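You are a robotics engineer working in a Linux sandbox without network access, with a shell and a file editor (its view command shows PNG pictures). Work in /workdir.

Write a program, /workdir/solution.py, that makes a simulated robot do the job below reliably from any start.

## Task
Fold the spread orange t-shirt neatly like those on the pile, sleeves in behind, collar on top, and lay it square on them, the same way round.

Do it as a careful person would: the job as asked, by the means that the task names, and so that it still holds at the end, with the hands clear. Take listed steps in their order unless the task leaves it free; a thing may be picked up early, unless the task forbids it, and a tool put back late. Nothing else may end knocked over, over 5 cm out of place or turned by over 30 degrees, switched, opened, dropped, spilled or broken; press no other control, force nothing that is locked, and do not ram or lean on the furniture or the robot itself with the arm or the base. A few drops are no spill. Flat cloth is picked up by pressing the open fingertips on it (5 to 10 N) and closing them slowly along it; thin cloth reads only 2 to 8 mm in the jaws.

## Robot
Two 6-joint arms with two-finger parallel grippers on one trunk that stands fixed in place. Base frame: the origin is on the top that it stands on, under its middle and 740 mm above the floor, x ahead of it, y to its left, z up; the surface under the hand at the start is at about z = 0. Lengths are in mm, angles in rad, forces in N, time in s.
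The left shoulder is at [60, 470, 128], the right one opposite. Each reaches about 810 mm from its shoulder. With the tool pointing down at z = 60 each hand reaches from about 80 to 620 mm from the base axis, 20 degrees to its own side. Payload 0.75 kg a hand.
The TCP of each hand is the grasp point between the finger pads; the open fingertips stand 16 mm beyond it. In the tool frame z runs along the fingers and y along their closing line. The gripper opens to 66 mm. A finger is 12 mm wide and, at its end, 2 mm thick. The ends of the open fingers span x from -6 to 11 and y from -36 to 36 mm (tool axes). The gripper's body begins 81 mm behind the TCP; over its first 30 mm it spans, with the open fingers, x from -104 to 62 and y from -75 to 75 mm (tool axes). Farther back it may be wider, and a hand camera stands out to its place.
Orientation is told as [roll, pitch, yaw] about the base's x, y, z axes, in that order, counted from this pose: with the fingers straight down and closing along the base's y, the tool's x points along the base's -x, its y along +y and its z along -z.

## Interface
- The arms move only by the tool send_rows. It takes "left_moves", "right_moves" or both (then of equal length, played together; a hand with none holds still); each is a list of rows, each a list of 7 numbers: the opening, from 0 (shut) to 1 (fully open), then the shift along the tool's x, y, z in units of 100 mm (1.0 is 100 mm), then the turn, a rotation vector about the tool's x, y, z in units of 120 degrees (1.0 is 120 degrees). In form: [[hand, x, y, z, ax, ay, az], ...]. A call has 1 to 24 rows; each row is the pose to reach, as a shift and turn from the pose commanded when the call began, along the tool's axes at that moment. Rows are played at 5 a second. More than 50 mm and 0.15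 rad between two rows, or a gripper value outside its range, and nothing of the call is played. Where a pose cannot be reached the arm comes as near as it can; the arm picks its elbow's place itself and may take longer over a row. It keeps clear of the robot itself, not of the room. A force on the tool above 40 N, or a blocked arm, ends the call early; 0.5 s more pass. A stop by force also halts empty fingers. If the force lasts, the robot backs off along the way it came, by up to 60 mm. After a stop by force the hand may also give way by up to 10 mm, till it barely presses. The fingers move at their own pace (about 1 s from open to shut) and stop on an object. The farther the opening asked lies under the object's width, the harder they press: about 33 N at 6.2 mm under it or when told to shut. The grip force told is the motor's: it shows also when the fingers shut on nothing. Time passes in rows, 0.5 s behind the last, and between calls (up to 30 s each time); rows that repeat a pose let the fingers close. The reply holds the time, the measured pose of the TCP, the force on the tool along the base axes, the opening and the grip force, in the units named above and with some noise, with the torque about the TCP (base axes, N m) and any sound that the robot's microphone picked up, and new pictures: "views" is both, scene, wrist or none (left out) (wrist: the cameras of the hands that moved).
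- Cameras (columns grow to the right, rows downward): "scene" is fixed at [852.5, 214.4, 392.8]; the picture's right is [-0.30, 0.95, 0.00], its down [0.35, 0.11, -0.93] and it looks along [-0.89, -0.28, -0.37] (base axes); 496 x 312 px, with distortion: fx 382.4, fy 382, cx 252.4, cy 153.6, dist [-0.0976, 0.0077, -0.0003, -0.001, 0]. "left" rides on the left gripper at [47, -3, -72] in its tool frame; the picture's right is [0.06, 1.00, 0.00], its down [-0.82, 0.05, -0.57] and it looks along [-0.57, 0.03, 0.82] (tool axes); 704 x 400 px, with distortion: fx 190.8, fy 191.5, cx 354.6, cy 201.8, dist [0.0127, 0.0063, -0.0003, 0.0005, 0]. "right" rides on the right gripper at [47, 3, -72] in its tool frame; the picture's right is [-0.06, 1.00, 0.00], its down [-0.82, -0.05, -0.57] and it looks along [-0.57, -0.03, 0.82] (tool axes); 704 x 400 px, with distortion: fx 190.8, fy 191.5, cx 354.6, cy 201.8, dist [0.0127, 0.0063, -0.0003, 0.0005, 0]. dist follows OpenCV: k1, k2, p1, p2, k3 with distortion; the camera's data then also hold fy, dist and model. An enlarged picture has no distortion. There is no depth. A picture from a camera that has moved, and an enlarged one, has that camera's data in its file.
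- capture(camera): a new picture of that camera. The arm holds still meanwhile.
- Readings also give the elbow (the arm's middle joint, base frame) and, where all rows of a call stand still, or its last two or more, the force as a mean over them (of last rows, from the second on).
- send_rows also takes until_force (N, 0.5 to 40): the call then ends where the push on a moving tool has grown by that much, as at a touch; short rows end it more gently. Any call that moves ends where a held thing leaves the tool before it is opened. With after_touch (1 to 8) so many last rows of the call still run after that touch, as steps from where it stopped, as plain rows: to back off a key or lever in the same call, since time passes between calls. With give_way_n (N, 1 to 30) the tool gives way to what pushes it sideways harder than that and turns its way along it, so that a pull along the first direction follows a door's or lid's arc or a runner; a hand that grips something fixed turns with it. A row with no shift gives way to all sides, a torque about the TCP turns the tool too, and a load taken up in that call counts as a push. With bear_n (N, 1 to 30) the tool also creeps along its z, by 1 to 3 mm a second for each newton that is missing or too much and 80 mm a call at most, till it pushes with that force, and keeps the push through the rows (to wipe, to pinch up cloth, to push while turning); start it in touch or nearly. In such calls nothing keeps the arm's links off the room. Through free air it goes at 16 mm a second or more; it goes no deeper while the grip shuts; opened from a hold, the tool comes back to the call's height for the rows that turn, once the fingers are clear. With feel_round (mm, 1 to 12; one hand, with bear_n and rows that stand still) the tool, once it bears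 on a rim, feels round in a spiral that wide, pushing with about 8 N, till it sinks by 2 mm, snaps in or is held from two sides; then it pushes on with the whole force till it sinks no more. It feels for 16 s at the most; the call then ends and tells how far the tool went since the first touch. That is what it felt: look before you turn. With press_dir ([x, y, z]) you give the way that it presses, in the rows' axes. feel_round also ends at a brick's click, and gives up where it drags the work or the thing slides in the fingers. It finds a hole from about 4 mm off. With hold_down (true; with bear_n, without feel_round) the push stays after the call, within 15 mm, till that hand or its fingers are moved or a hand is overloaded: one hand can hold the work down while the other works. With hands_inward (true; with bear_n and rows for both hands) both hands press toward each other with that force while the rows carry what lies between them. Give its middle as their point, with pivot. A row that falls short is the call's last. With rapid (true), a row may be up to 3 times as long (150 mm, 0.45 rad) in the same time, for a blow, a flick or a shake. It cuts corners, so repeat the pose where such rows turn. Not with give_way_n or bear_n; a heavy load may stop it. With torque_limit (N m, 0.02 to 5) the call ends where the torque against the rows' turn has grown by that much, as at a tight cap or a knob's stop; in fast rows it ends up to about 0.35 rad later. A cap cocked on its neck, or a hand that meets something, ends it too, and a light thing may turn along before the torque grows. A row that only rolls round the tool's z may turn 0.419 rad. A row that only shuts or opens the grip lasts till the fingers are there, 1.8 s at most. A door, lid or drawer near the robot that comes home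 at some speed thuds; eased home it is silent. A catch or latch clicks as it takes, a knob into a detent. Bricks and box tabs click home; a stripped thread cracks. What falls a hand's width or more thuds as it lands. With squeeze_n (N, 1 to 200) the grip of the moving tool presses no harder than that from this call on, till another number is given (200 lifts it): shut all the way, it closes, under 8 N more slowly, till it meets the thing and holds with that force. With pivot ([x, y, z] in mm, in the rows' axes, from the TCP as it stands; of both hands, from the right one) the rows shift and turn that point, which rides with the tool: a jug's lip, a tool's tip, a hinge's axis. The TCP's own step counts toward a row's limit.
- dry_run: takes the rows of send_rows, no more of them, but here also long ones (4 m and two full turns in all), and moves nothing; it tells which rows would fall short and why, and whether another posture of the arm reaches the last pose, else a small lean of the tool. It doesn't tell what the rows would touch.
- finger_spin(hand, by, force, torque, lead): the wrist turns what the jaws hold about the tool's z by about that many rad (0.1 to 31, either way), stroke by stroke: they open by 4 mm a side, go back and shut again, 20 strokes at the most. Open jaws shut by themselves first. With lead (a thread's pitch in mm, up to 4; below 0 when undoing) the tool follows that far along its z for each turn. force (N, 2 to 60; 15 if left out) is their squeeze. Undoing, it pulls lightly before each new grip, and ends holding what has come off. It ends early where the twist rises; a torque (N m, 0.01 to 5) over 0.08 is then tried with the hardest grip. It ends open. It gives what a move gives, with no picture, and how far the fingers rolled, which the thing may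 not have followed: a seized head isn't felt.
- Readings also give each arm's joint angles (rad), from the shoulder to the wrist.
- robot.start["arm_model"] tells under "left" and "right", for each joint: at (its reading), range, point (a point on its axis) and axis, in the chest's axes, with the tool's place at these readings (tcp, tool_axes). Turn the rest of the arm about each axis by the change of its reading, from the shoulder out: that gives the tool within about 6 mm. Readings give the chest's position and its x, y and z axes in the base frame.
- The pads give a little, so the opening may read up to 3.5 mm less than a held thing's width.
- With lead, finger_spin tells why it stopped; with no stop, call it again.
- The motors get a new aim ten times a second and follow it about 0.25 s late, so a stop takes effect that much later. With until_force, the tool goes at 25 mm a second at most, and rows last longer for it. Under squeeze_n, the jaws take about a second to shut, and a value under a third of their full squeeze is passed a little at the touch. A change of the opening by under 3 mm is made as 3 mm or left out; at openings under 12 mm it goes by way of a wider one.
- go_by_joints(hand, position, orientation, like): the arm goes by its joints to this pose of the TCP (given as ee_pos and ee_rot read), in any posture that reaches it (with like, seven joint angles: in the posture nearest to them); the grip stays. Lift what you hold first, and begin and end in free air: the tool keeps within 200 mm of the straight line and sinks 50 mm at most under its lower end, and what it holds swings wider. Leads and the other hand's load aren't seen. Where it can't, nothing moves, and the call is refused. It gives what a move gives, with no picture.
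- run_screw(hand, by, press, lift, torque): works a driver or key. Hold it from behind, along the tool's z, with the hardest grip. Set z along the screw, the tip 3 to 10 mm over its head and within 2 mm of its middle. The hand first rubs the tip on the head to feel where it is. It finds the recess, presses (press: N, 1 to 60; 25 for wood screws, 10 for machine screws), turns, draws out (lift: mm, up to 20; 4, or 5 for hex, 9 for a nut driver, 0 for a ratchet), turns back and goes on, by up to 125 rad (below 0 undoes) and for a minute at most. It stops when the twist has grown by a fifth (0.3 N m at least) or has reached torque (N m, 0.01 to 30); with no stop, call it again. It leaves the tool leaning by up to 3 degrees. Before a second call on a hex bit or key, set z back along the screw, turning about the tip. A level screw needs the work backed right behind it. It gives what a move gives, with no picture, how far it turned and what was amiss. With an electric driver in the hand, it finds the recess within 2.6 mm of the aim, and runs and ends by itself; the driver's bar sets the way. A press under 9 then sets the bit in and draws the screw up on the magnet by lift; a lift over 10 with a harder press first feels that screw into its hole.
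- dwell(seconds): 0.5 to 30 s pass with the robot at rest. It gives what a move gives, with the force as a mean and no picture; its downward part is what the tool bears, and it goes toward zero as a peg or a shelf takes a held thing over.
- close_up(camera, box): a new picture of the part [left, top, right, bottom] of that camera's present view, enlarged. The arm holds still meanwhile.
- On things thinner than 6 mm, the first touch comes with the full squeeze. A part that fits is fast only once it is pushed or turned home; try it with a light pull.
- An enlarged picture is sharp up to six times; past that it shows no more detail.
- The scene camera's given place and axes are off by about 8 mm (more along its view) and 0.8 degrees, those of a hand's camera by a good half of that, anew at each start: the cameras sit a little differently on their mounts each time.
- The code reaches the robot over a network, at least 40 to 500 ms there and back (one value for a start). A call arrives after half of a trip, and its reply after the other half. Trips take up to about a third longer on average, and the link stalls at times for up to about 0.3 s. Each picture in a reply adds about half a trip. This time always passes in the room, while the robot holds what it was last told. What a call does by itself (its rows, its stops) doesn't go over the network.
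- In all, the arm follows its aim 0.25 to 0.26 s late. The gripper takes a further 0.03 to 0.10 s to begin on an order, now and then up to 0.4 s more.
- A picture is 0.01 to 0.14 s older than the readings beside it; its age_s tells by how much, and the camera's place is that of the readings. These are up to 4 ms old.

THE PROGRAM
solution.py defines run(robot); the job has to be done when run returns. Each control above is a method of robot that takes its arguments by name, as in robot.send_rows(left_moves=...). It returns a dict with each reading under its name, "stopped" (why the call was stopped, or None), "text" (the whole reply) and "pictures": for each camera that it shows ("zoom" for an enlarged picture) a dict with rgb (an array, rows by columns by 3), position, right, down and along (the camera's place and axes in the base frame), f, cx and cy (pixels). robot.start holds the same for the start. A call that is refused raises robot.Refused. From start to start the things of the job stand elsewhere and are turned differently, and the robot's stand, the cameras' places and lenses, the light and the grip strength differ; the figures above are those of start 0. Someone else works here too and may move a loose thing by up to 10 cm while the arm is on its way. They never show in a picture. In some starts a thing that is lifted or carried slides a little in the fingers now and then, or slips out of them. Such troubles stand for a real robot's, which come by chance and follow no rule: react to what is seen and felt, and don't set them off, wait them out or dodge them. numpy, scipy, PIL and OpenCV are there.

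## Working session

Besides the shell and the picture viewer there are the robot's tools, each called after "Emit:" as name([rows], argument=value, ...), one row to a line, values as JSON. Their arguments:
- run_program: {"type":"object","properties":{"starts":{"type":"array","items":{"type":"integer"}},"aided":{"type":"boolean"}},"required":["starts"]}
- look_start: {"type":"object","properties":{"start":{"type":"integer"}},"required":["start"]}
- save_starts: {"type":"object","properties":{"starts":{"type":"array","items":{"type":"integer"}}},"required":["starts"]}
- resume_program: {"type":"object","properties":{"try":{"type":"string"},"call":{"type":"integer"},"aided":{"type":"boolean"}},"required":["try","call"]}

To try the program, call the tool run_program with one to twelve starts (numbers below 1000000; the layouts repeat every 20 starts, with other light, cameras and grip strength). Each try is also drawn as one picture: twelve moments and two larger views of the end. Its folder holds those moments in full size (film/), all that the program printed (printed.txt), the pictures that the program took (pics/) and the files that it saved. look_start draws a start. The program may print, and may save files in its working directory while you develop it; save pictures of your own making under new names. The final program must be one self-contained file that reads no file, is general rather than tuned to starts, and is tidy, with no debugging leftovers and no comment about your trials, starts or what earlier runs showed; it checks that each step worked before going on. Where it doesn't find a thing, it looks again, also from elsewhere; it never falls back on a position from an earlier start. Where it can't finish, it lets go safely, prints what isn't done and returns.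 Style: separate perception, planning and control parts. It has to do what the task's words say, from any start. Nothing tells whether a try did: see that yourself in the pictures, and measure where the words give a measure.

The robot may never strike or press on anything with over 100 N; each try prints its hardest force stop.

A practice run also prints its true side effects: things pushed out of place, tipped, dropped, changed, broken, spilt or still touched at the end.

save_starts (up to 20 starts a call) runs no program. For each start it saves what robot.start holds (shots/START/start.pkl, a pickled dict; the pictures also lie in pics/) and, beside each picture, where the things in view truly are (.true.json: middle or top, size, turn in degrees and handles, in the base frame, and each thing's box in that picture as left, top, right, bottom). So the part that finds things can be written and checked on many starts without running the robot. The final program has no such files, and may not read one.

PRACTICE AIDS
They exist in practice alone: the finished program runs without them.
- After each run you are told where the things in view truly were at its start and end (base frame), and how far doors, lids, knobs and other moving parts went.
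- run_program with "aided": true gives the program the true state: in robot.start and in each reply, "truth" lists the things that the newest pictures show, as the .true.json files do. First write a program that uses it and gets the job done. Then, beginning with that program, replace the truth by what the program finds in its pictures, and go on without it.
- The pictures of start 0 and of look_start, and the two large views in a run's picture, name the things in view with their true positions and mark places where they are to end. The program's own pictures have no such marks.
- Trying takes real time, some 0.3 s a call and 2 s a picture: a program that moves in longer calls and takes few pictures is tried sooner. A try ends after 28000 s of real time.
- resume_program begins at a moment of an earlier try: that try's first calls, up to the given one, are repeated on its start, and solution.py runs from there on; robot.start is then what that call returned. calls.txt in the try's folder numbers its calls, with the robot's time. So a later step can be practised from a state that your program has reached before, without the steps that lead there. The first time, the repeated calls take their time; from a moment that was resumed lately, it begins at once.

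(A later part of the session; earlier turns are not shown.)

```bash
cd /workdir; wc -l dev/main.py; sed -n 1,420p dev/main.py
```

```text
864 dev/main.py
"""Fold the spread t-shirt like those on the pile and lay it square on them.

The shirt lies back up. It is slid round so that both hands reach each side, the sides
and sleeves are folded in, and the collar half is folded over the hem half. The packet,
now face up, is slid beside the pile and drawn onto it by its side.

Lengths are in mm, angles in rad and places in the base frame.
"""
from collections import namedtuple

import cv2
import numpy as np
from scipy.ndimage import map_coordinates
from scipy.optimize import least_squares
from scipy.spatial.transform import Rotation

SIDE = {"left": 1, "right": -1}
UP = np.array([0.0, 0.0, 1.0])
FINGERS_DOWN = np.diag([-1.0, 1.0, -1.0])
TCP_TO_TIP = 16.0
FULL_OPENING = 66.0


class Trouble(Exception):
    """A step did not work out."""


# ======================================================================== geometry

def turn_by(vector):
    return cv2.Rodrigues(np.asarray(vector, float))[0]


def turn_between(a, b):
    """Rotation vector, in the axes a, that turns them into the axes b."""
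    return Rotation.from_matrix(a.T @ b).as_rotvec()


def wrap(angle):
    return (angle + np.pi) % (2 * np.pi) - np.pi


def heading(direction):
    return np.arctan2(direction[1], direction[0])


def at_height(xy, z=0.0):
    return np.array([xy[0], xy[1], z], float)


def tool_axes(yaw, pitch=0.0, lean=(0.0, 0.0)):
    """Fingers down, pitched about their closing line, then leant to point toward `lean`."""
    return (turn_by([lean[1], -lean[0], 0]) @ turn_by(yaw * UP) @ FINGERS_DOWN
            @ turn_by([0, -pitch, 0]))


class Pose(namedtuple("Pose", "tip axes")):
    """The point between the fingertips, and the tool's axes as columns."""

    def shifted(self, by):
        return Pose(self.tip + by, self.axes)

    def toward(self, other, share):
        return Pose(self.tip + share * (other.tip - self.tip),
                    self.axes @ turn_by(share * turn_between(self.axes, other.axes)))

    def rows_to(self, other, step):
        shift = other.tip - self.tip - TCP_TO_TIP * (other.axes - self.axes)[:, 2]
        turn = turn_between(self.axes, other.axes)
        return 1 + int(max(np.linalg.norm(shift) / step, np.linalg.norm(turn) * 330 / step))


class Frame:
    """A shirt's place on the table: u runs from the neck to the hem, v across."""

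    def __init__(self, origin, angle):
        self.origin, self.angle = np.asarray(origin, float), angle
        self.u = np.array([np.cos(angle), np.sin(angle)])
        self.v = np.array([-self.u[1], self.u[0]])

    @classmethod
    def placing(cls, local, point, angle):
        """The frame at this angle that has its point `local` at `point`."""
        return cls(point - cls((0, 0), angle).world(local), angle)

    def world(self, local):
        return self.origin + np.asarray(local, float) @ np.array([self.u, self.v])

    def local(self, world):
        return (np.asarray(world, float) - self.origin) @ np.array([self.u, self.v]).T


class Arm:
    """One arm's kinematics, with the errors of its joint readings and camera mount."""

    USUAL_ERRORS = np.r_[np.radians([0, 0.5, -0.35, 0, -0.7, 0]), np.zeros(6)]
    ERROR_SPREAD = np.r_[np.radians([0.8, 0.4, 0.5, 2, 1.6, 2]), [5] * 3, np.radians([0.5] * 3)]

    def __init__(self, model, chest):
        self.shoulder, elbow, wrist = np.array(model["point"])[[1, 3, 5]] + chest
        self.upper = np.linalg.norm(elbow - self.shoulder)
        self.fore = np.linalg.norm(wrist - elbow)
        self.hand = np.linalg.norm(np.array(model["tcp"]) + chest - wrist) + TCP_TO_TIP
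        self.errors = self.USUAL_ERRORS

    def forward(self, joints):
        waist, shoulder, elbow, roll, bend, spin = joints
        upper = turn_by(waist * UP) @ turn_by([0, shoulder, 0])
        fore = upper @ turn_by([0, elbow, 0])
        axes = fore @ turn_by(roll * UP) @ turn_by([0, bend, 0]) @ turn_by(spin * UP)
        return Pose(self.shoulder + (self.upper * upper + self.fore * fore + self.hand * axes) @ UP, axes)

    def inverse(self, pose):
        wrist = pose.tip - self.hand * pose.axes[:, 2] - self.shoulder
        a, b = self.upper, self.fore
        elbow = np.arccos(np.clip((wrist @ wrist - a * a - b * b) / (2 * a * b), -1, 1))
        shoulder = (np.arctan2(np.hypot(*wrist[:2]), wrist[2])
                    - np.arctan2(b * np.sin(elbow), a + b * np.cos(elbow)))
        rest = (turn_by(heading(wrist) * UP) @ turn_by([0, shoulder + elbow, 0])).T @ pose.axes
        return np.array([heading(wrist), shoulder, elbow, heading(rest[:, 2]),
                         np.arccos(np.clip(rest[2, 2], -1, 1)), np.arctan2(rest[2, 1], -rest[2, 0])])

    def reaches(self, pose):
        """Whether the pose keeps off the joints' ends, a stretched arm or wrist and the trunk."""
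        motor = pose.tip + np.array([(-104, -30, -127), (-104, 30, -127)]) @ pose.axes.T
        _, shoulder, elbow, roll, bend, spin = self.inverse(pose) - self.errors[:6]
        return (shoulder < 1.36 and 0.4 < elbow < 2.8 and 0.25 < bend < 2.12
                and max(abs(roll), abs(spin)) < 2.95 and np.hypot(*motor.T[:2]).min() > 50)


# ====================================================================== perception

# Proportions of half a t-shirt: neck, collar, shoulder, sleeve, armpit and hem.
HALF_SHIRT = np.array([(0, 0), (-4, 29), (-16, 54), (-4, 68), (31, 154), (96, 264),
                       (190, 204), (173, 167), (436, 166), (436, 0)], float)
# Half of what the fingers hide from a hand camera, in tangents of the viewing angle.
SHUT_FINGERS = np.array([(0.18, -0.3), (0.65, -0.04), (1.1, 0.04), (1.3, 1.2)])
OPEN_FINGERS = np.array([(0.5, -0.33), (2, -0.2), (2, 1.2)])
MAP_CORNER, MAP_SIZE = np.array([-60.0, -600.0]), np.array([800.0, 1200.0])


class Shape(namedtuple("Shape", "half folded width length height")):
    """A shirt with the sides in `folded` (-1, 1) turned in to `width`, cut to `length`."""

    @property
    def top(self):
        return self.half[:, 0].min()

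    @property
    def middle(self):
        return np.array([self.top + self.length / 2, 0])

    def outline(self):
        end, edge = self.top + self.length, self.width / 2
        shoulder = np.interp(edge, self.half[3:6, 1], self.half[3:6, 0])
        spread = np.vstack([self.half[:-2], (end, self.half[-2, 1])])
        folded = np.vstack([self.half[:4], (shoulder, edge), (end - 8, edge), (end, edge - 16)])
        first, second = (folded if side in self.folded else spread for side in (1, -1))
        return np.vstack([first, second[:0:-1] * [1, -1]])


class Garment(namedtuple("Garment", "shape frame contour")):
    """A shirt or a pile as seen: the fitted shape, its place and the real contour in it."""

    @property
    def centre(self):
        return self.frame.world(self.shape.middle)

    def side_at(self, u, side):
        """How far the cloth reaches to one side at this distance from the neck."""
        away = np.abs(self.contour[:, 0] - u)
        return np.max(side * self.contour[away < away.min() + 8, 1])

    def misfit(self):
        """How far the contour strays from the fitted shape."""
        return np.percentile(np.abs(outline_distance(self.contour, self.shape.outline())), 98)


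class View:
    """A hand camera's picture, sorted into orange cloth (1), table (-1) and unknown (0)."""

    def __init__(self, arm, reading, picture, shut):
        self.arm, self.joints = arm, arm.inverse(reading)
        self.mount = Pose(reading.axes.T @ (picture["position"] - reading.tip),
                          reading.axes.T @ np.array([picture[k] for k in ("right", "down", "along")]).T)
        self.focus = np.array([picture["f"], picture.get("fy", picture["f"])])
        self.centre = np.array([picture["cx"], picture["cy"]])
        self.lens = np.array(picture.get("dist", np.zeros(5)), float)

        rgb = cv2.GaussianBlur(np.asarray(picture["rgb"], np.float32), (0, 0), 0.8)
        red, green, blue = rgb.transpose(2, 0, 1)
        orange = red - 0.75 * green - 0.25 * blue
        warmth = orange / (rgb.max(axis=2) + 12)
        # The cloth tints deep shadows, and all colours pale as they get brighter.
        cloth = warmth > np.interp(green, [25, 45, 100, 200, 230, 255], [0.4, 0.26, 0.22, 0.1, 0.06, 0.01])
        table = warmth < np.interp(green, [170, 255], [-0.03, -0.003])
        half = SHUT_FINGERS if shut else OPEN_FINGERS
        fingers = np.vstack([half, half[::-1] * [-1, 1]]) * self.focus + self.centre
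        clear = cv2.fillPoly(np.ones_like(orange), [fingers.astype(np.int32)], 0)
        self.kind = clear * cloth - clear * table
        edge, outward = self._edge_pixels(orange, red, clear)
        self.edge_rays = self._rays(np.vstack([edge, edge + outward]))

    def _edge_pixels(self, orange, red, clear):
        """Pixels where the cloth ends, and the way out of it at each."""
        slope = np.dstack([cv2.Sobel(orange, cv2.CV_32F, *axis) for axis in ((1, 0), (0, 1))])
        rows, columns = np.argwhere(cv2.Canny(*cv2.split(np.int16(slope)), 30, 45, L2gradient=True))[::3].T
        pixels, outward = np.c_[columns, rows], -slope[rows, columns]
        outward /= np.linalg.norm(outward, axis=1, keepdims=True)
        steps = np.arange(-4, 4.1, 0.5)
        across = (pixels[:, None] + outward[:, None] * steps[:, None]).T[::-1]
        orange, red, clear, kind = (map_coordinates(layer, across, order=1) for layer in (orange, red, clear, self.kind))
        inside, outside = orange[:3].mean(axis=0), orange[-3:].mean(axis=0)
        share = np.clip((orange - outside) / np.maximum(inside - outside, 1), 0, 1)
        edge = pixels + outward * (share.sum(axis=0) - len(steps) / 2)[:, None] / 2
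        # A white print outshines the cloth beside it, which the table does not.
        on_table = (kind[-2] < -0.5) & (red[-2] < red[1] + 2)
        on_shadow = (inside > 50) & (outside < 0.33 * inside) & (red[-2] < 0.6 * red[1]) & (clear[-2] > 0.5)
        keep = (kind[1] > 0.5) & (inside > 12) & (on_table | on_shadow)
        return edge[keep], outward[keep]

    def _stretch(self, tangents):
        square = np.minimum((tangents ** 2).sum(axis=-1, keepdims=True), 8)
        return 1 + self.lens[0] * square + self.lens[1] * square ** 2

    def _rays(self, pixels):
        seen = tangents = (pixels - self.centre) / self.focus
        for _ in range(12):
            tangents = seen / self._stretch(tangents)
        return np.c_[tangents, np.ones(len(pixels))]

    def camera(self):
        tool = self.arm.forward(self.joints + self.arm.errors[:6])
        return (tool.tip + tool.axes @ (self.mount.tip + self.arm.errors[6:9]),
                tool.axes @ turn_by(self.arm.errors[9:]) @ self.mount.axes)

    def edges_at(self, z):
        """The cloth's edge points if they lie at height z, and their outward directions."""
        place, axes = self.camera()
        rays = self.edge_rays @ axes.T
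        edge, beyond = np.vsplit(place[:2] + rays[:, :2] * (z - place[2]) / np.minimum(rays[:, 2:], -0.05), 2)
        return edge, (beyond - edge) / (np.linalg.norm(beyond - edge, axis=1, keepdims=True) + 1e-9)

    def map_at(self, z, cell):
        """What the picture shows of the level z, as a map indexed [y, x]."""
        place, axes = self.camera()
        x, y = np.meshgrid(*(np.arange(a, a + b, cell) for a, b in zip(MAP_CORNER, MAP_SIZE)))
        seen = (np.dstack([x, y, np.full_like(x, z)]) - place) @ axes
        tangents = seen[..., :2] / np.maximum(seen[..., 2:], 1)
        pixels = (tangents * self._stretch(tangents) * self.focus + self.centre).astype(np.float32)
        steep = np.hypot(x - place[0], y - place[1]) < 2 * (place[2] - z)
        return cv2.remap(self.kind, pixels, None, cv2.INTER_NEAREST) * steep


def outline_distance(points, outline, outward=None):
    """Distance of points outside (+) or inside (-) an outline, from sides facing their way."""
    sides = np.roll(outline, -1, axis=0) - outline
    lengths = np.linalg.norm(sides, axis=1) + 1e-9
    along = sides / lengths[:, None]
    normals = along[:, ::-1] * [-1, 1]
    across = points @ normals.T - (outline * normals).sum(axis=1)
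    ahead = points @ along.T - (outline * along).sum(axis=1)
    distance = np.hypot(across, ahead - np.clip(ahead, 0, lengths))
    if outward is not None:
        distance = distance + 200 * np.maximum(0.6 - outward @ normals.T, 0)
    nearest = np.arange(len(points)), distance.argmin(axis=1)
    return np.copysign(distance[nearest], across[nearest])


def edge_misses(views, shape, frame):
    """How far each edge ray passes from the garment, taken as a slab of the shape's height."""
    misses = []
    for z in {2.5, shape.height}:
        points, outward = (np.vstack(part) for part in zip(*(view.edges_at(z) for view in views)))
        misses.append(outline_distance(points, frame.world(shape.outline()), outward))
    return np.min(misses, axis=0)


def robust_fit(misses, count, scales):
    """Unknowns, each in units of its expected spread, that bring most misses to zero."""
    unknowns = np.zeros(count)
    for scale in scales:
        def cost(x):
            miss = misses(x)
            return np.r_[miss / np.sqrt(1 + (miss / scale) ** 2) / 2, x]
        unknowns = least_squares(cost, unknowns, max_nfev=12, ftol=1e-4).x
    return unknowns


def search(views, shape, angles, near=None, cell=5.0):
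    """The frame in which the shape best covers cloth with table round it, and a score up to 1."""
    seen = np.sign(sum(view.map_at(shape.height / 2, cell) for view in views)).astype(np.float32)
    outline = shape.outline() - shape.middle
    radius = int(np.linalg.norm(outline, axis=1).max() / cell) + 8
    rows, columns = np.indices(seen.shape)
    places = MAP_CORNER + cell * np.dstack([columns, rows])
    allowed = 1 if near is None else np.linalg.norm(places - near, axis=2) < 140
    best = (None, -np.inf)
    for angle in angles:
        inside = np.zeros((2 * radius + 1,) * 2, np.float32)
        cv2.fillPoly(inside, [np.rint(Frame((0, 0), angle).world(outline) / cell + radius).astype(np.int32)], 1)
        border = cv2.dilate(inside, cv2.getStructuringElement(cv2.MORPH_ELLIPSE, (13, 13))) - inside
        pattern = (inside / inside.sum() - border / border.sum()) / 2
        score = cv2.filter2D(seen, -1, pattern, borderType=cv2.BORDER_CONSTANT) * allowed
        if score.max() > best[1]:
            best = (Frame.placing(shape.middle, places.reshape(-1, 2)[score.argmax()], angle), score.max())
    return best


def calibrate(views, arms, frame):
    """Fit the arms' errors and the spread shirt's outline to many views of it.

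    Returns the shape, its frame and the share of each view's nearby edges that agree.
    """
    def apply(x):
        for arm, errors in zip(arms, x[:24].reshape(2, 12)):
            arm.errors = Arm.USUAL_ERRORS + errors * Arm.ERROR_SPREAD
        half = HALF_SHIRT * (1 + 0.04 * x[27:29])
        half[1:-1] += 2 * x[29:].reshape(-1, 2)
        return spread_shape(half), Frame(frame.origin + 40 * x[24:26], frame.angle + 0.15 * x[26])

    found = robust_fit(lambda x: edge_misses(views, *apply(x)), 25 + HALF_SHIRT.size, (35, 15, 6, 2))
    shape, frame = apply(found)
    misses = [np.abs(edge_misses([view], shape, frame)) for view in views]
    return shape, frame, np.array([(np.sum(m < 3) + 1) / (np.sum(m < 40) + 5) for m in misses])


def spread_shape(half):
    return Shape(half, (), 2 * half[-2, 1], np.ptp(half[:, 0]), 2.5)


def measure(views, shape, frame, give):
    """Fit a garment's place, letting its width, length and height give by about so much."""
    centre = frame.world(shape.middle)

    def apply(x):
        width, length, height = np.array(shape[2:]) + x[3:] * give
        sized = shape._replace(width=width, length=length, height=height)
        return sized, Frame.placing(sized.middle, centre + 30 * x[:2], frame.angle + 0.15 * x[2])

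    fitted = apply(robust_fit(lambda x: edge_misses(views, *apply(x)), 6, (25, 10)))
    return Garment(*fitted, contour_of(views, *fitted))


def measure_either_way(views, shape, frame, give):
    """Like measure, but the outline also decides at which end the collar lies."""
    centre = frame.world(shape.middle)
    fits = [measure(views, shape, Frame.placing(shape.middle, centre, frame.angle + turn), give)
            for turn in (0, np.pi)]
    return min(fits, key=lambda fit: np.minimum(edge_misses(views, fit.shape, fit.frame) ** 2, 100).sum())


def contour_of(views, shape, frame, cell=2.0):
    """The border, in the frame, of the patch of cloth that lies there."""
    maps = np.array([view.map_at(shape.height / 2, cell) for view in views])
    cloth = ((maps.max(axis=0) > 0) & (maps.min(axis=0) >= 0)).astype(np.uint8)
    expected = fill(frame.world(shape.outline()), cell)
    cloth |= expected & (maps.min(axis=0) >= 0)
    cloth = cv2.morphologyEx(cloth, cv2.MORPH_OPEN, np.ones((3, 3), np.uint8))
    patches = cv2.connectedComponents(cloth, connectivity=4)[1]
    overlap = np.bincount(patches[(expected & cloth) > 0], minlength=1)
    if not overlap.any():
        raise Trouble("no cloth is seen where it should lie")
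    border = cv2.findContours((patches == overlap.argmax()).astype(np.uint8),
                              cv2.RETR_EXTERNAL, cv2.CHAIN_APPROX_NONE)[0][0]
    return frame.local(MAP_CORNER + cell * border[:, 0])


def fill(polygon, cell):
    """A map that is 1 inside the polygon."""
    inside = np.zeros(np.ceil(MAP_SIZE[::-1] / cell).astype(int), np.uint8)
    return cv2.fillPoly(inside, [np.rint((polygon - MAP_CORNER) / cell).astype(np.int32)], 1)


def still_there(views, garment, cell=4.0):
    """Whether close views show cloth just inside the garment's border and table just outside."""
    def band(region):
        depth = cell * cv2.distanceTransform(region, cv2.DIST_L2, 3)
        return (depth > 15) & (depth < 32)

    border = garment.frame.world(garment.contour)
    votes = []
    for view in views:
        place, seen = view.camera()[0], view.map_at(0, cell)
        top = place[:2] + (border - place[:2]) * place[2] / (place[2] - 2 * garment.shape.height)
        votes += [*seen[band(fill(border, cell))], *-seen[band(1 - (fill(border, cell) | fill(top, cell)))]]
    return votes.count(-1) <= 15 + 0.15 * np.count_nonzero(votes)


# ======================================================================== planning

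ACROSS_AT, ACROSS = np.array([320.0, 60.0]), -np.pi / 2
LENGTHWISE_AT, LENGTHWISE = np.array([360.0, 0.0]), np.pi
ROLL = 29.0          # cloth that the bend of the last fold takes up
PILE_GAP = 62.0      # room for a finger between the packet and the pile
DRAW_SLACK = 18.0    # how far a pinched side gives before the packet follows

# How a fold is made: opening and force of the pinch, least pitch of the tools, height
# of the arc against its half width, lean and height at its end, how far the hands pull
# apart, and how far the opened fingers then stroke on.
FoldStyle = namedtuple("FoldStyle", "opening force pitch arch lean height spread stroke depth lean0 inset")
SIDE_FOLD = FoldStyle(43, 5, 0.0, 0.7, 0.95, 22, 0, 30, 0, 0, 0)
HALF_FOLD = FoldStyle(43, 8, 0.5, 0.6, 0.7, 28, 3, 30, 73, 0, 22)
DRAW = dict(opening=53, depth=30, lean=0.15, lean1=0.15, keep=1.0, force=8, least=6.5)

# One hand's part in moving cloth: where it comes down open and where it has shut, the
# poses that carry the cloth, and those that leave it.
Carry = namedtuple("Carry", "touch shut path leave")


def least_tilt(arm, plan, start=0.0):
    """The smallest tilt with which the arm reaches every pose that plan(tilt) lists."""
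    for tilt in np.arange(start, 0.95, 0.05):
        if all(arm.reaches(pose) for pose in plan(tilt)):
            return tilt
    raise Trouble("the cloth is out of the arms' reach")


def view_pose(arm, target, yaw, distance, pitch, lean=(0.0, 0.0)):
    """A pose from which the hand camera sees a point of the table above its fingers."""
```

```bash
cd /workdir; sed -n 420,864p dev/main.py
```

```text
    """A pose from which the hand camera sees a point of the table above its fingers."""
    outward = (target - arm.shoulder[:2]) / np.linalg.norm(target - arm.shoulder[:2])

    def plan(tilt):
        axes = tool_axes(yaw, pitch, lean + tilt * outward)
        return [Pose(at_height(target) + axes @ [0.14 * distance - 47, 0, 88 - distance], axes)]
    return plan(least_tilt(arm, plan))[0]


def overview(arms, target, turn=0.0):
    """Poses from which both hands look at a place from opposite sides."""
    return {hand: view_pose(arms[hand], target + [0, 70 * side], (turn - 1.5) * side, 430, 0.3)
            for hand, side in SIDE.items()}


def survey_poses(arms, centre):
    """Views of the spread shirt from postures that differ in every joint."""
    stations = [((-120, 160), 0.9, 260, 0.1, 0.0), ((0, 150), 0.0, 400, 0.1, 0.0),
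                ((-60, 110), 1.5, 330, 0.3, 0.45), ((170, 140), 2.1, 260, 0.1, 0.0),
                ((-80, 120), 1.5, 280, 0.35, -0.45), ((0, 50), 1.5, 430, 0.3, 0.0)]
    return [{hand: view_pose(arms[hand], centre + [x, y * side], -yaw * side, distance, pitch, (lean, 0))
             for hand, side in SIDE.items()} for (x, y), yaw, distance, pitch, lean in stations]


def pile_poses(arms, hand, target):
    """Two views of the pile by the hand that reaches it, the other hand out of the way."""
    rest = {other: Pose(np.array([300.0, 250.0 * side, 200.0]), tool_axes(-side))
            for other, side in SIDE.items() if other != hand}
    side = SIDE[hand]
    return [{hand: view_pose(arms[hand], target + [15, 0], 0.0, 480, 0.15), **rest},
            {hand: view_pose(arms[hand], target - [0, 10 * side], -1.5 * side, 420, -0.15, (0.1, 0))}]


def plan_slide(arms, garment, contacts, centre, angle):
    """Paths for fingertips that press on the cloth and carry it along the table."""
    turn = np.clip(wrap(angle - garment.frame.angle), -1.8, 1.8)
    between = np.mean(list(contacts.values()), axis=0)
    shift = (centre - garment.centre) * (1 + 10 / (np.linalg.norm(centre - garment.centre) + 10))

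    def pose(hand, share, pitch):
        frame = Frame.placing(garment.shape.middle, garment.centre + share * shift,
                              garment.frame.angle + share * turn)
        taut = contacts[hand] + 0.025 * min(1, 6 * share) * (contacts[hand] - between)
        return Pose(at_height(frame.world(taut)), tool_axes((share - 0.5) * turn - SIDE[hand] * np.pi / 4, pitch))

    count = max(4, *(pose(hand, 0, 0).rows_to(pose(hand, 1, 0), 26) for hand in contacts))

    def path(hand, pitch):
        return [pose(hand, share, pitch) for share in np.linspace(0, 1, count + 1)]

    pitch = max(least_tilt(arms[hand], lambda p: [q.shifted(z * UP) for q in path(hand, p) for z in (-15, 70)])
                for hand in contacts)
    return {hand: path(hand, pitch) for hand in contacts}


def plan_fold(arms, grips, out, style):
    """Turn a flap over against the direction `out`. grips: hand -> (point held, its travel)."""
    between = np.mean([point for point, _ in grips.values()], axis=0)

    def carry(hand, first_pitch, last_pitch):
        point, travel = grips[hand]
        apart = np.array([-out[1], out[0]])
        apart *= np.sign(apart @ (point - between))

        def pose(share):
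            xy = point - out * travel * (1 - np.cos(np.pi * share)) / 2 + apart * style.spread * min(1, 4 * share)
            z = style.arch * travel / 2 * np.sin(np.pi * share) + style.height * share
            pitch = first_pitch + share * (last_pitch - first_pitch)
            lean = np.interp(share, [0, 0.85], [-style.lean0, style.lean])
            return Pose(at_height(xy, z), tool_axes(heading(-apart), pitch, out * lean))

        stroked = pose(1).shifted(at_height(-out * style.stroke))
        return Carry(pose(0).shifted(at_height(out * style.opening / 2)), pose(0),
                     [pose(share) for share in np.linspace(0, 1, 16)[1:]],
                     [pose(1).toward(stroked, 0.5), stroked, stroked.shifted(25 * UP), stroked.shifted(60 * UP)])

    first = max(least_tilt(arms[hand], lambda p: poses_of(carry(hand, p, p))[:3], style.pitch) for hand in grips)
    last = max(least_tilt(arms[hand], lambda p: poses_of(carry(hand, first, p))[8:], style.pitch) for hand in grips)
    return {hand: carry(hand, first, last) for hand in grips}


def poses_of(carry):
    return [carry.touch.shifted(70 * UP), carry.touch.shifted(-15 * UP), *carry.path, *carry.leave]


def plan_side_fold(arms, shirt, side, width):
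    """The left hand takes the sleeve's end, the right hand the hem's corner."""
    sleeve_u, sleeve_v = shirt.contour[np.argmax(side * shirt.contour[:, 1])] * [1, side]
    hem_u = shirt.shape.top + shirt.shape.length - 35
    held = {"left": (sleeve_u + 8, sleeve_v - 48, 11), "right": (hem_u, shirt.side_at(hem_u, side) - 33, 1)}
    grips = {hand: (shirt.frame.world((u, side * v)), 2 * (v - width / 2 - ease)) for hand, (u, v, ease) in held.items()}
    return plan_fold(arms, grips, side * shirt.frame.v, SIDE_FOLD)


def plan_half_fold(arms, strip, length):
    """Both hands take the shoulders and lay them over the hem."""
    depth = HALF_FOLD.depth
    u = strip.shape.top + depth
    travel = 2 * (length - depth) + ROLL
    grips = {hand: (strip.frame.world((u, -side * (strip.side_at(u + 20, -side) - HALF_FOLD.inset))), travel)
             for hand, side in SIDE.items()}
    return plan_fold(arms, grips, -strip.frame.u, HALF_FOLD)


def open_side(pile):
    """The direction from the pile to its long side that faces the middle of the table."""
    return pile.frame.v * np.sign(pile.frame.v @ (LENGTHWISE_AT - pile.centre))


def plan_draw(arms, hand, packet, pile, opening):
    """Pinch the packet's side, lift it while the far side trails, and lay it on the pile."""
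    back = open_side(pile)
    side = -np.sign(packet.frame.v @ back)
    held = packet.shape.middle + [0, side * (packet.side_at(packet.shape.middle[0], side) - DRAW['depth'])]
    inner = packet.frame.world(held)
    start = inner - back * opening * (1 - DRAW['keep'])
    end = pile.centre + Frame((0, 0), pile.frame.angle).world(held - packet.shape.middle) - DRAW_SLACK * back
    brink = pile.centre + 15 * back
    high, low = pile.shape.height + 105, pile.shape.height + 21
    yaw = heading(back) + SIDE[hand] * np.pi / 2

    def carry(pitch):
        def pose(xy, z, lean, askew=0):
            return Pose(at_height(xy, z), tool_axes(yaw + askew * wrap(packet.frame.angle - pile.frame.angle), pitch, lean * back))
        path = [pose(start - 15 * s * back, high * s, DRAW['lean1'] * (1 - s), 1 - s) for s in np.linspace(0, 1, 7)[1:]]
        path += [path[-1].toward(pose(brink, high, 0), s) for s in np.linspace(0, 1, 9)[1:]]
        path += [pose(brink + s * (end - brink), high + (low - high) * s ** 1.1, 0.3 * s)
                 for s in np.linspace(0, 1, 11)[1:]]
        return Carry(pose(inner - back * opening / 2 * np.cos(DRAW['lean']), opening / 2 * np.sin(DRAW['lean']) - 4, DRAW['lean'], 1), pose(start, 0, DRAW['lean1'], 1), path,
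                     [path[-1].shifted(at_height(-10 * k * back, 22 * k)) for k in (1, 2, 3)])

    return {hand: carry(least_tilt(arms[hand], lambda p: poses_of(carry(p))))}


# ========================================================================= control

class Hands:
    """Moves the fingertips to true poses, allowing for the arms' errors and friction."""

    FRICTION_LAG = np.array([0.001, 0.011, 0.010, 0.005, 0.005, 0.0035])

    def __init__(self, robot):
        self.robot, self.reply = robot, robot.start
        chest = np.array(robot.start["chest position"])
        self.arms = {hand: Arm(robot.start["arm_model"][hand], chest) for hand in SIDE}
        self.command = {hand: self.reading(hand) for hand in SIDE}
        self.joints = {hand: self.arms[hand].inverse(self.command[hand]) for hand in SIDE}
        self.lag = {hand: np.zeros(6) for hand in SIDE}
        self.opening = {hand: self.gap(hand) for hand in SIDE}
        self.has_pressed = dict.fromkeys(SIDE, False)

    def reading(self, hand):
        axes = Rotation.from_euler("xyz", self.reply[hand + "_ee_rot"]).as_matrix() @ FINGERS_DOWN
        return Pose(self.reply[hand + "_ee_pos"] + TCP_TO_TIP * axes[:, 2], axes)

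    def gap(self, hand):
        return self.reply[hand + "_finger_gap"]

    def holds(self, hand):
        return self.gap(hand) > 0.9

    def pose(self, hand):
        """The true pose that the hand was last sent to."""
        return self.arms[hand].forward(self.joints[hand] + self.arms[hand].errors[:6])

    def _command_for(self, hand, pose):
        arm = self.arms[hand]
        joints = arm.inverse(pose) - arm.errors[:6]
        self.lag[hand] = np.clip(self.lag[hand] + (joints - self.joints[hand]) / 2,
                                 -self.FRICTION_LAG, self.FRICTION_LAG)
        self.joints[hand] = joints
        return arm.forward(joints + self.lag[hand])

    def follow(self, paths, openings=None, press=None, pictures=False):
        """Go through equally long lists of poses, with an opening for each step if given."""
        rows, last = [], self.command
        for k, poses in enumerate(zip(*paths.values())):
            step = {hand: self._command_for(hand, pose) for hand, pose in zip(paths, poses)}
            if openings is not None:
                self.opening.update(dict.fromkeys(paths, openings[k]))
            count = max(last[hand].rows_to(step[hand], 47) for hand in paths)
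            rows += [{hand: (last[hand].toward(step[hand], (i + 1) / count), self.opening[hand]) for hand in paths}
                     for i in range(count)]
            last = step
        for first in range(0, len(rows), 24):
            options = {"views": "wrist"} if pictures and first + 24 >= len(rows) else {}
            if press:
                down = np.mean([-self.command[hand].axes[2] for hand in paths], axis=0)
                options.update(bear_n=press, press_dir=down.tolist())
            self._send(rows[first:first + 24], options)
        for hand in paths:
            if not press:
                self._track_command(hand)
            self.has_pressed[hand] = bool(press)

    def _send(self, rows, options):
        for hand in rows[0]:
            begin = self.command[hand]
            options[hand + "_moves"] = [
                np.r_[np.clip(opening / FULL_OPENING, 0, 1),
                      (begin.axes.T @ (pose.tip - TCP_TO_TIP * pose.axes[:, 2] - begin.tip) + TCP_TO_TIP * UP) / 100,
                      turn_between(begin.axes, pose.axes) / np.radians(120)].tolist()
                for pose, opening in (row[hand] for row in rows)]
        self.reply = self.robot.send_rows(**options)
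        cut_short = self.reply["stopped"] or "out of reach" in self.reply["text"]
        for hand, (pose, _) in rows[-1].items():
            self.command[hand] = self.reading(hand) if cut_short else pose
            if cut_short:
                self.joints[hand] = self.arms[hand].inverse(self.command[hand])
        if cut_short:
            raise Trouble(f"a move was cut short ({self.reply['stopped'] or 'out of reach'})")

    def _track_command(self, hand):
        """Rows count from the robot's own command, which drifts, and sinks when it presses."""
        seen, meant = self.reading(hand), self.arms[hand].forward(self.joints[hand])
        trust = np.array([0.25, 0.25, 1.0 if self.has_pressed[hand] else 0.25])
        tip, axes = self.command[hand]
        self.command[hand] = Pose(tip + trust * (seen.tip - meant.tip),
                                  axes @ turn_by(0.25 * turn_between(meant.axes, seen.axes)))

    def move(self, goals, opening=None, step=38, pictures=False):
        starts = {hand: self.pose(hand) for hand in goals}
        count = max(starts[hand].rows_to(goals[hand], step) for hand in goals)
        shares = [(k + 1) / count for k in range(count)] + [1] * pictures
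        self.follow({hand: [starts[hand].toward(goals[hand], s) for s in shares] for hand in goals},
                    None if opening is None else [opening] * len(shares), pictures=pictures)

    def look(self, goals, opening=3.0):
        self.move(goals, opening, pictures=True)
        return [View(self.arms[hand], self.reading(hand), self.reply["pictures"][hand], self.gap(hand) < 10)
                for hand in goals]

    def press_down(self, poses, surface):
        """Bring the fingertips down onto cloth that is so thick when pressed."""
        self.move({hand: pose.shifted(surface * UP) for hand, pose in poses.items()}, step=18)

    def rise(self, which, by=60.0):
        self.move({hand: self.pose(hand).shifted(by * UP) for hand in which})

    def let_go(self):
        """Open the hands that are low over the table and lift them clear."""
        low = [hand for hand in SIDE if self.pose(hand).tip[2] < 160]
        if low:
            self.follow({hand: [self.pose(hand)] * 4 for hand in low}, [45] * 4)
            self.rise(low, 70)


class Job:
    """The steps of the job, each of them checked by a new look."""

    def __init__(self, robot):
        self.hands = Hands(robot)
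        self.arms = self.hands.arms
        self.shirt = self.pile = None

    @property
    def pile_hand(self):
        return "left" if self.pile.centre[1] > 0 else "right"

    @property
    def pressed(self):
        """The shirt's thickness under a fingertip."""
        return min(0.3 * self.shirt.shape.height, 5.0)

    # ---- looking

    def survey(self):
        """Find the spread shirt and use it to calibrate the arms and their cameras."""
        guess = spread_shape(HALF_SHIRT)
        for target in ([350, 60], [330, 150], [330, -60]):
            views = self.hands.look(overview(self.arms, np.array(target, float)))
            frame, score = search(views, guess, np.arange(-np.pi, np.pi, 0.1))
            if score < 0.3:
                continue
            for poses in survey_poses(self.arms, frame.world(guess.middle)):
                views += self.hands.look(poses)
            frame, _ = search(views, guess, np.arange(-np.pi, np.pi, 0.1))
            shape, frame, agreement = calibrate(views, list(self.arms.values()), frame)
            if np.sort(agreement)[1] > 0.6:
                self.shirt = Garment(shape, frame, contour_of(views, shape, frame))
                return
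        raise Trouble("the spread shirt was not found")

    def find_pile(self):
        half, _, width, length, _ = self.shirt.shape
        guess = Shape(half, (-1, 1), 0.55 * width, length / 2, 35.0)
        views = []
        for x, y in ((400, 320), (250, 250), (450, 430)):
            views += self.hands.look({hand: view_pose(self.arms[hand], (x, y * side), 0.0, 450, 0.2)
                                      for hand, side in SIDE.items()})
            frame, score = search(views, guess, np.arange(-np.pi, np.pi, 0.1))
            if score > 0.6:
                self.pile = Garment(guess, frame, guess.outline())
                self.pile = measure_either_way(self.close_views(self.pile.centre), guess, frame, (20, 5, 8))
                return
        raise Trouble("the pile was not found")

    def close_views(self, target):
        return [self.hands.look(poses)[0] for poses in pile_poses(self.arms, self.pile_hand, target)]

    def look_at_pile(self):
        for _ in range(3):
            views, before = self.close_views(self.pile.centre), self.pile
            frame, score = search(views, before.shape, before.frame.angle + np.arange(-0.6, 0.61, 0.1), before.centre)
            self.pile = measure(views, before.shape, frame, (0, 0, 0))
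            if score > 0.6 and np.linalg.norm(self.pile.centre - before.centre) < 25:
                return
        raise Trouble("the pile was lost from sight")

    def look_at_shirt(self, shape=None, frame=None):
        """Measure the shirt anew, expecting this shape near this frame."""
        shape, frame = shape or self.shirt.shape, frame or self.shirt.frame
        packet = shape.length < 1.5 * self.pile.shape.length
        give = (15, 15, 3 * packet) if shape.folded else (0, 0, 0)
        for turn in (0.0, 0.3, -0.3):
            centre = frame.world(shape.middle)
            views = self.close_views(centre) if packet else self.hands.look(overview(self.arms, centre, turn))
            frame, score = search(views, shape, frame.angle + np.arange(-0.6, 0.61, 0.1), centre)
            if score > 0.5 and np.linalg.norm(frame.world(shape.middle) - centre) < 50:
                self.shirt = measure(views, shape, frame, give)
                return
        raise Trouble("the shirt was lost from sight")

    # ---- handling

    def come_down(self, poses, opening):
        """Set the open fingertips on the shirt, unless it has been moved meanwhile."""
        above = {hand: pose.shifted(70 * UP) for hand, pose in poses.items()}
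        if not still_there(self.hands.look(above, opening), self.shirt):
            return False
        self.hands.press_down(poses, self.pressed)
        return True

    def slide(self, contacts, centre, angle, within, within_angle, opening):
        """Slide the shirt over the table until it lies at this place and angle."""
        for tries_left in range(4, -1, -1):
            if (np.linalg.norm(self.shirt.centre - centre) < within
                    and abs(wrap(angle - self.shirt.frame.angle)) < within_angle):
                return
            if not tries_left:
                raise Trouble("the shirt does not slide into place")
            paths = plan_slide(self.arms, self.shirt, contacts, centre, angle)
            frame = self.shirt.frame
            if self.come_down({hand: path[0] for hand, path in paths.items()}, opening):
                lift = self.pressed * UP
                self.hands.follow({hand: [p.shifted(lift) for p in path[:1] * 3 + path] for hand, path in paths.items()},
                                  press=4.5)
                self.hands.rise(paths)
                frame = Frame.placing(self.shirt.shape.middle, centre,
                                      frame.angle + np.clip(wrap(angle - frame.angle), -1.8, 1.8))
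            self.look_at_shirt(frame=frame)

    def pinch(self, carries, opening, force, least=0.9):
        """Press on the cloth and shut the fingers along it; tell whether every hand has it."""
        if not self.come_down({hand: carry.touch for hand, carry in carries.items()}, opening):
            return False
        lift = self.pressed * UP
        shares = np.r_[np.zeros(5), np.linspace(0, 1, 7), 1]
        self.hands.follow({hand: [carry.touch.toward(carry.shut, s).shifted(lift) for s in shares]
                           for hand, carry in carries.items()}, opening * (1 - shares), press=force)
        if all(self.hands.gap(hand) > least for hand in carries):
            return True
        self.hands.let_go()
        return False

    def carry(self, carries, press=None):
        self.hands.follow({hand: carry.path[:5] for hand, carry in carries.items()})
        self.hands.follow({hand: carry.path[5:] for hand, carry in carries.items()})
        if press:
            self.hands.follow({hand: carry.path[-1:] * 3 for hand, carry in carries.items()}, press=press)
        paths = {hand: carry.path[-1:] * 3 + carry.leave for hand, carry in carries.items()}
        self.hands.follow(paths, [32] * 10)

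    def fold_side(self, side):
        width = self.pile.shape.width - 4
        for _ in range(3):
            carries = plan_side_fold(self.arms, self.shirt, side, width)
            if self.pinch(carries, SIDE_FOLD.opening, SIDE_FOLD.force):
                self.carry(carries)
                shape = self.shirt.shape
                self.look_at_shirt(shape._replace(folded=shape.folded + (side,), width=width, height=shape.height + 3))
                return
            self.look_at_shirt()
        raise Trouble("the side could not be picked up")

    # ---- steps

    def turn_across(self):
        _, _, width, length, _ = self.shirt.shape
        contacts = {"left": np.array([0.42 * length, 0.39 * width]), "right": np.array([0.36 * length, -0.39 * width])}
        self.slide(contacts, ACROSS_AT, ACROSS, 25, 0.13, FULL_OPENING)

    def fold_near_side(self):
        self.fold_side(-1)

    def fold_far_side(self):
        self.fold_side(1)

    def turn_lengthwise(self):
        _, _, width, length, _ = self.shirt.shape
        contacts = {"left": np.array([0.22 * length, -0.27 * width]), "right": np.array([0.78 * length, 0.27 * width])}
        self.slide(contacts, LENGTHWISE_AT, LENGTHWISE, 20, 0.08, 53)

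    def fold_in_half(self):
        length = self.pile.shape.length + 2
        for _ in range(3):
            carries = plan_half_fold(self.arms, self.shirt, length)
            if self.pinch(carries, HALF_FOLD.opening, HALF_FOLD.force):
                self.carry(carries)
                shape, frame, _ = self.shirt
                neck = frame.world((2 * (shape.top + length) + ROLL, 0))
                self.look_at_shirt(shape._replace(length=length, height=25.0), Frame(neck, frame.angle + np.pi))
                return
            self.look_at_shirt()
        raise Trouble("the shoulders could not be picked up")

    def bring_alongside(self):
        self.look_at_pile()
        beside = self.pile.centre + open_side(self.pile) * ((self.pile.shape.width + self.shirt.shape.width) / 2 + PILE_GAP)
        self.slide({self.pile_hand: self.shirt.shape.middle}, beside, self.pile.frame.angle, 20, 0.12, FULL_OPENING)

    def lay_on_pile(self):
        for _ in range(3):
            carries = plan_draw(self.arms, self.pile_hand, self.shirt, self.pile, DRAW['opening'])
            if self.pinch(carries, DRAW['opening'], DRAW['force'], DRAW['least'] if _ < 2 else 1):
                self.carry(carries, press=3)
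                shape = self.pile.shape
                self.stack = measure(self.close_views(self.pile.centre), shape._replace(height=shape.height + 16), self.pile.frame, (20, 20, 20))
                return
            self.look_at_shirt()
        raise Trouble("the folded shirt could not be picked up")


STEPS = ["survey", "find_pile", "turn_across", "fold_near_side", "fold_far_side", "turn_lengthwise", "fold_in_half",
         "bring_alongside", "lay_on_pile"]


def run(robot):
    job = Job(robot)
    try:
        for step in STEPS:
            getattr(job, step)()
    except (Trouble, robot.Refused) as trouble:
        job.hands.let_go()
        print(f"Not done: {trouble}.")
```

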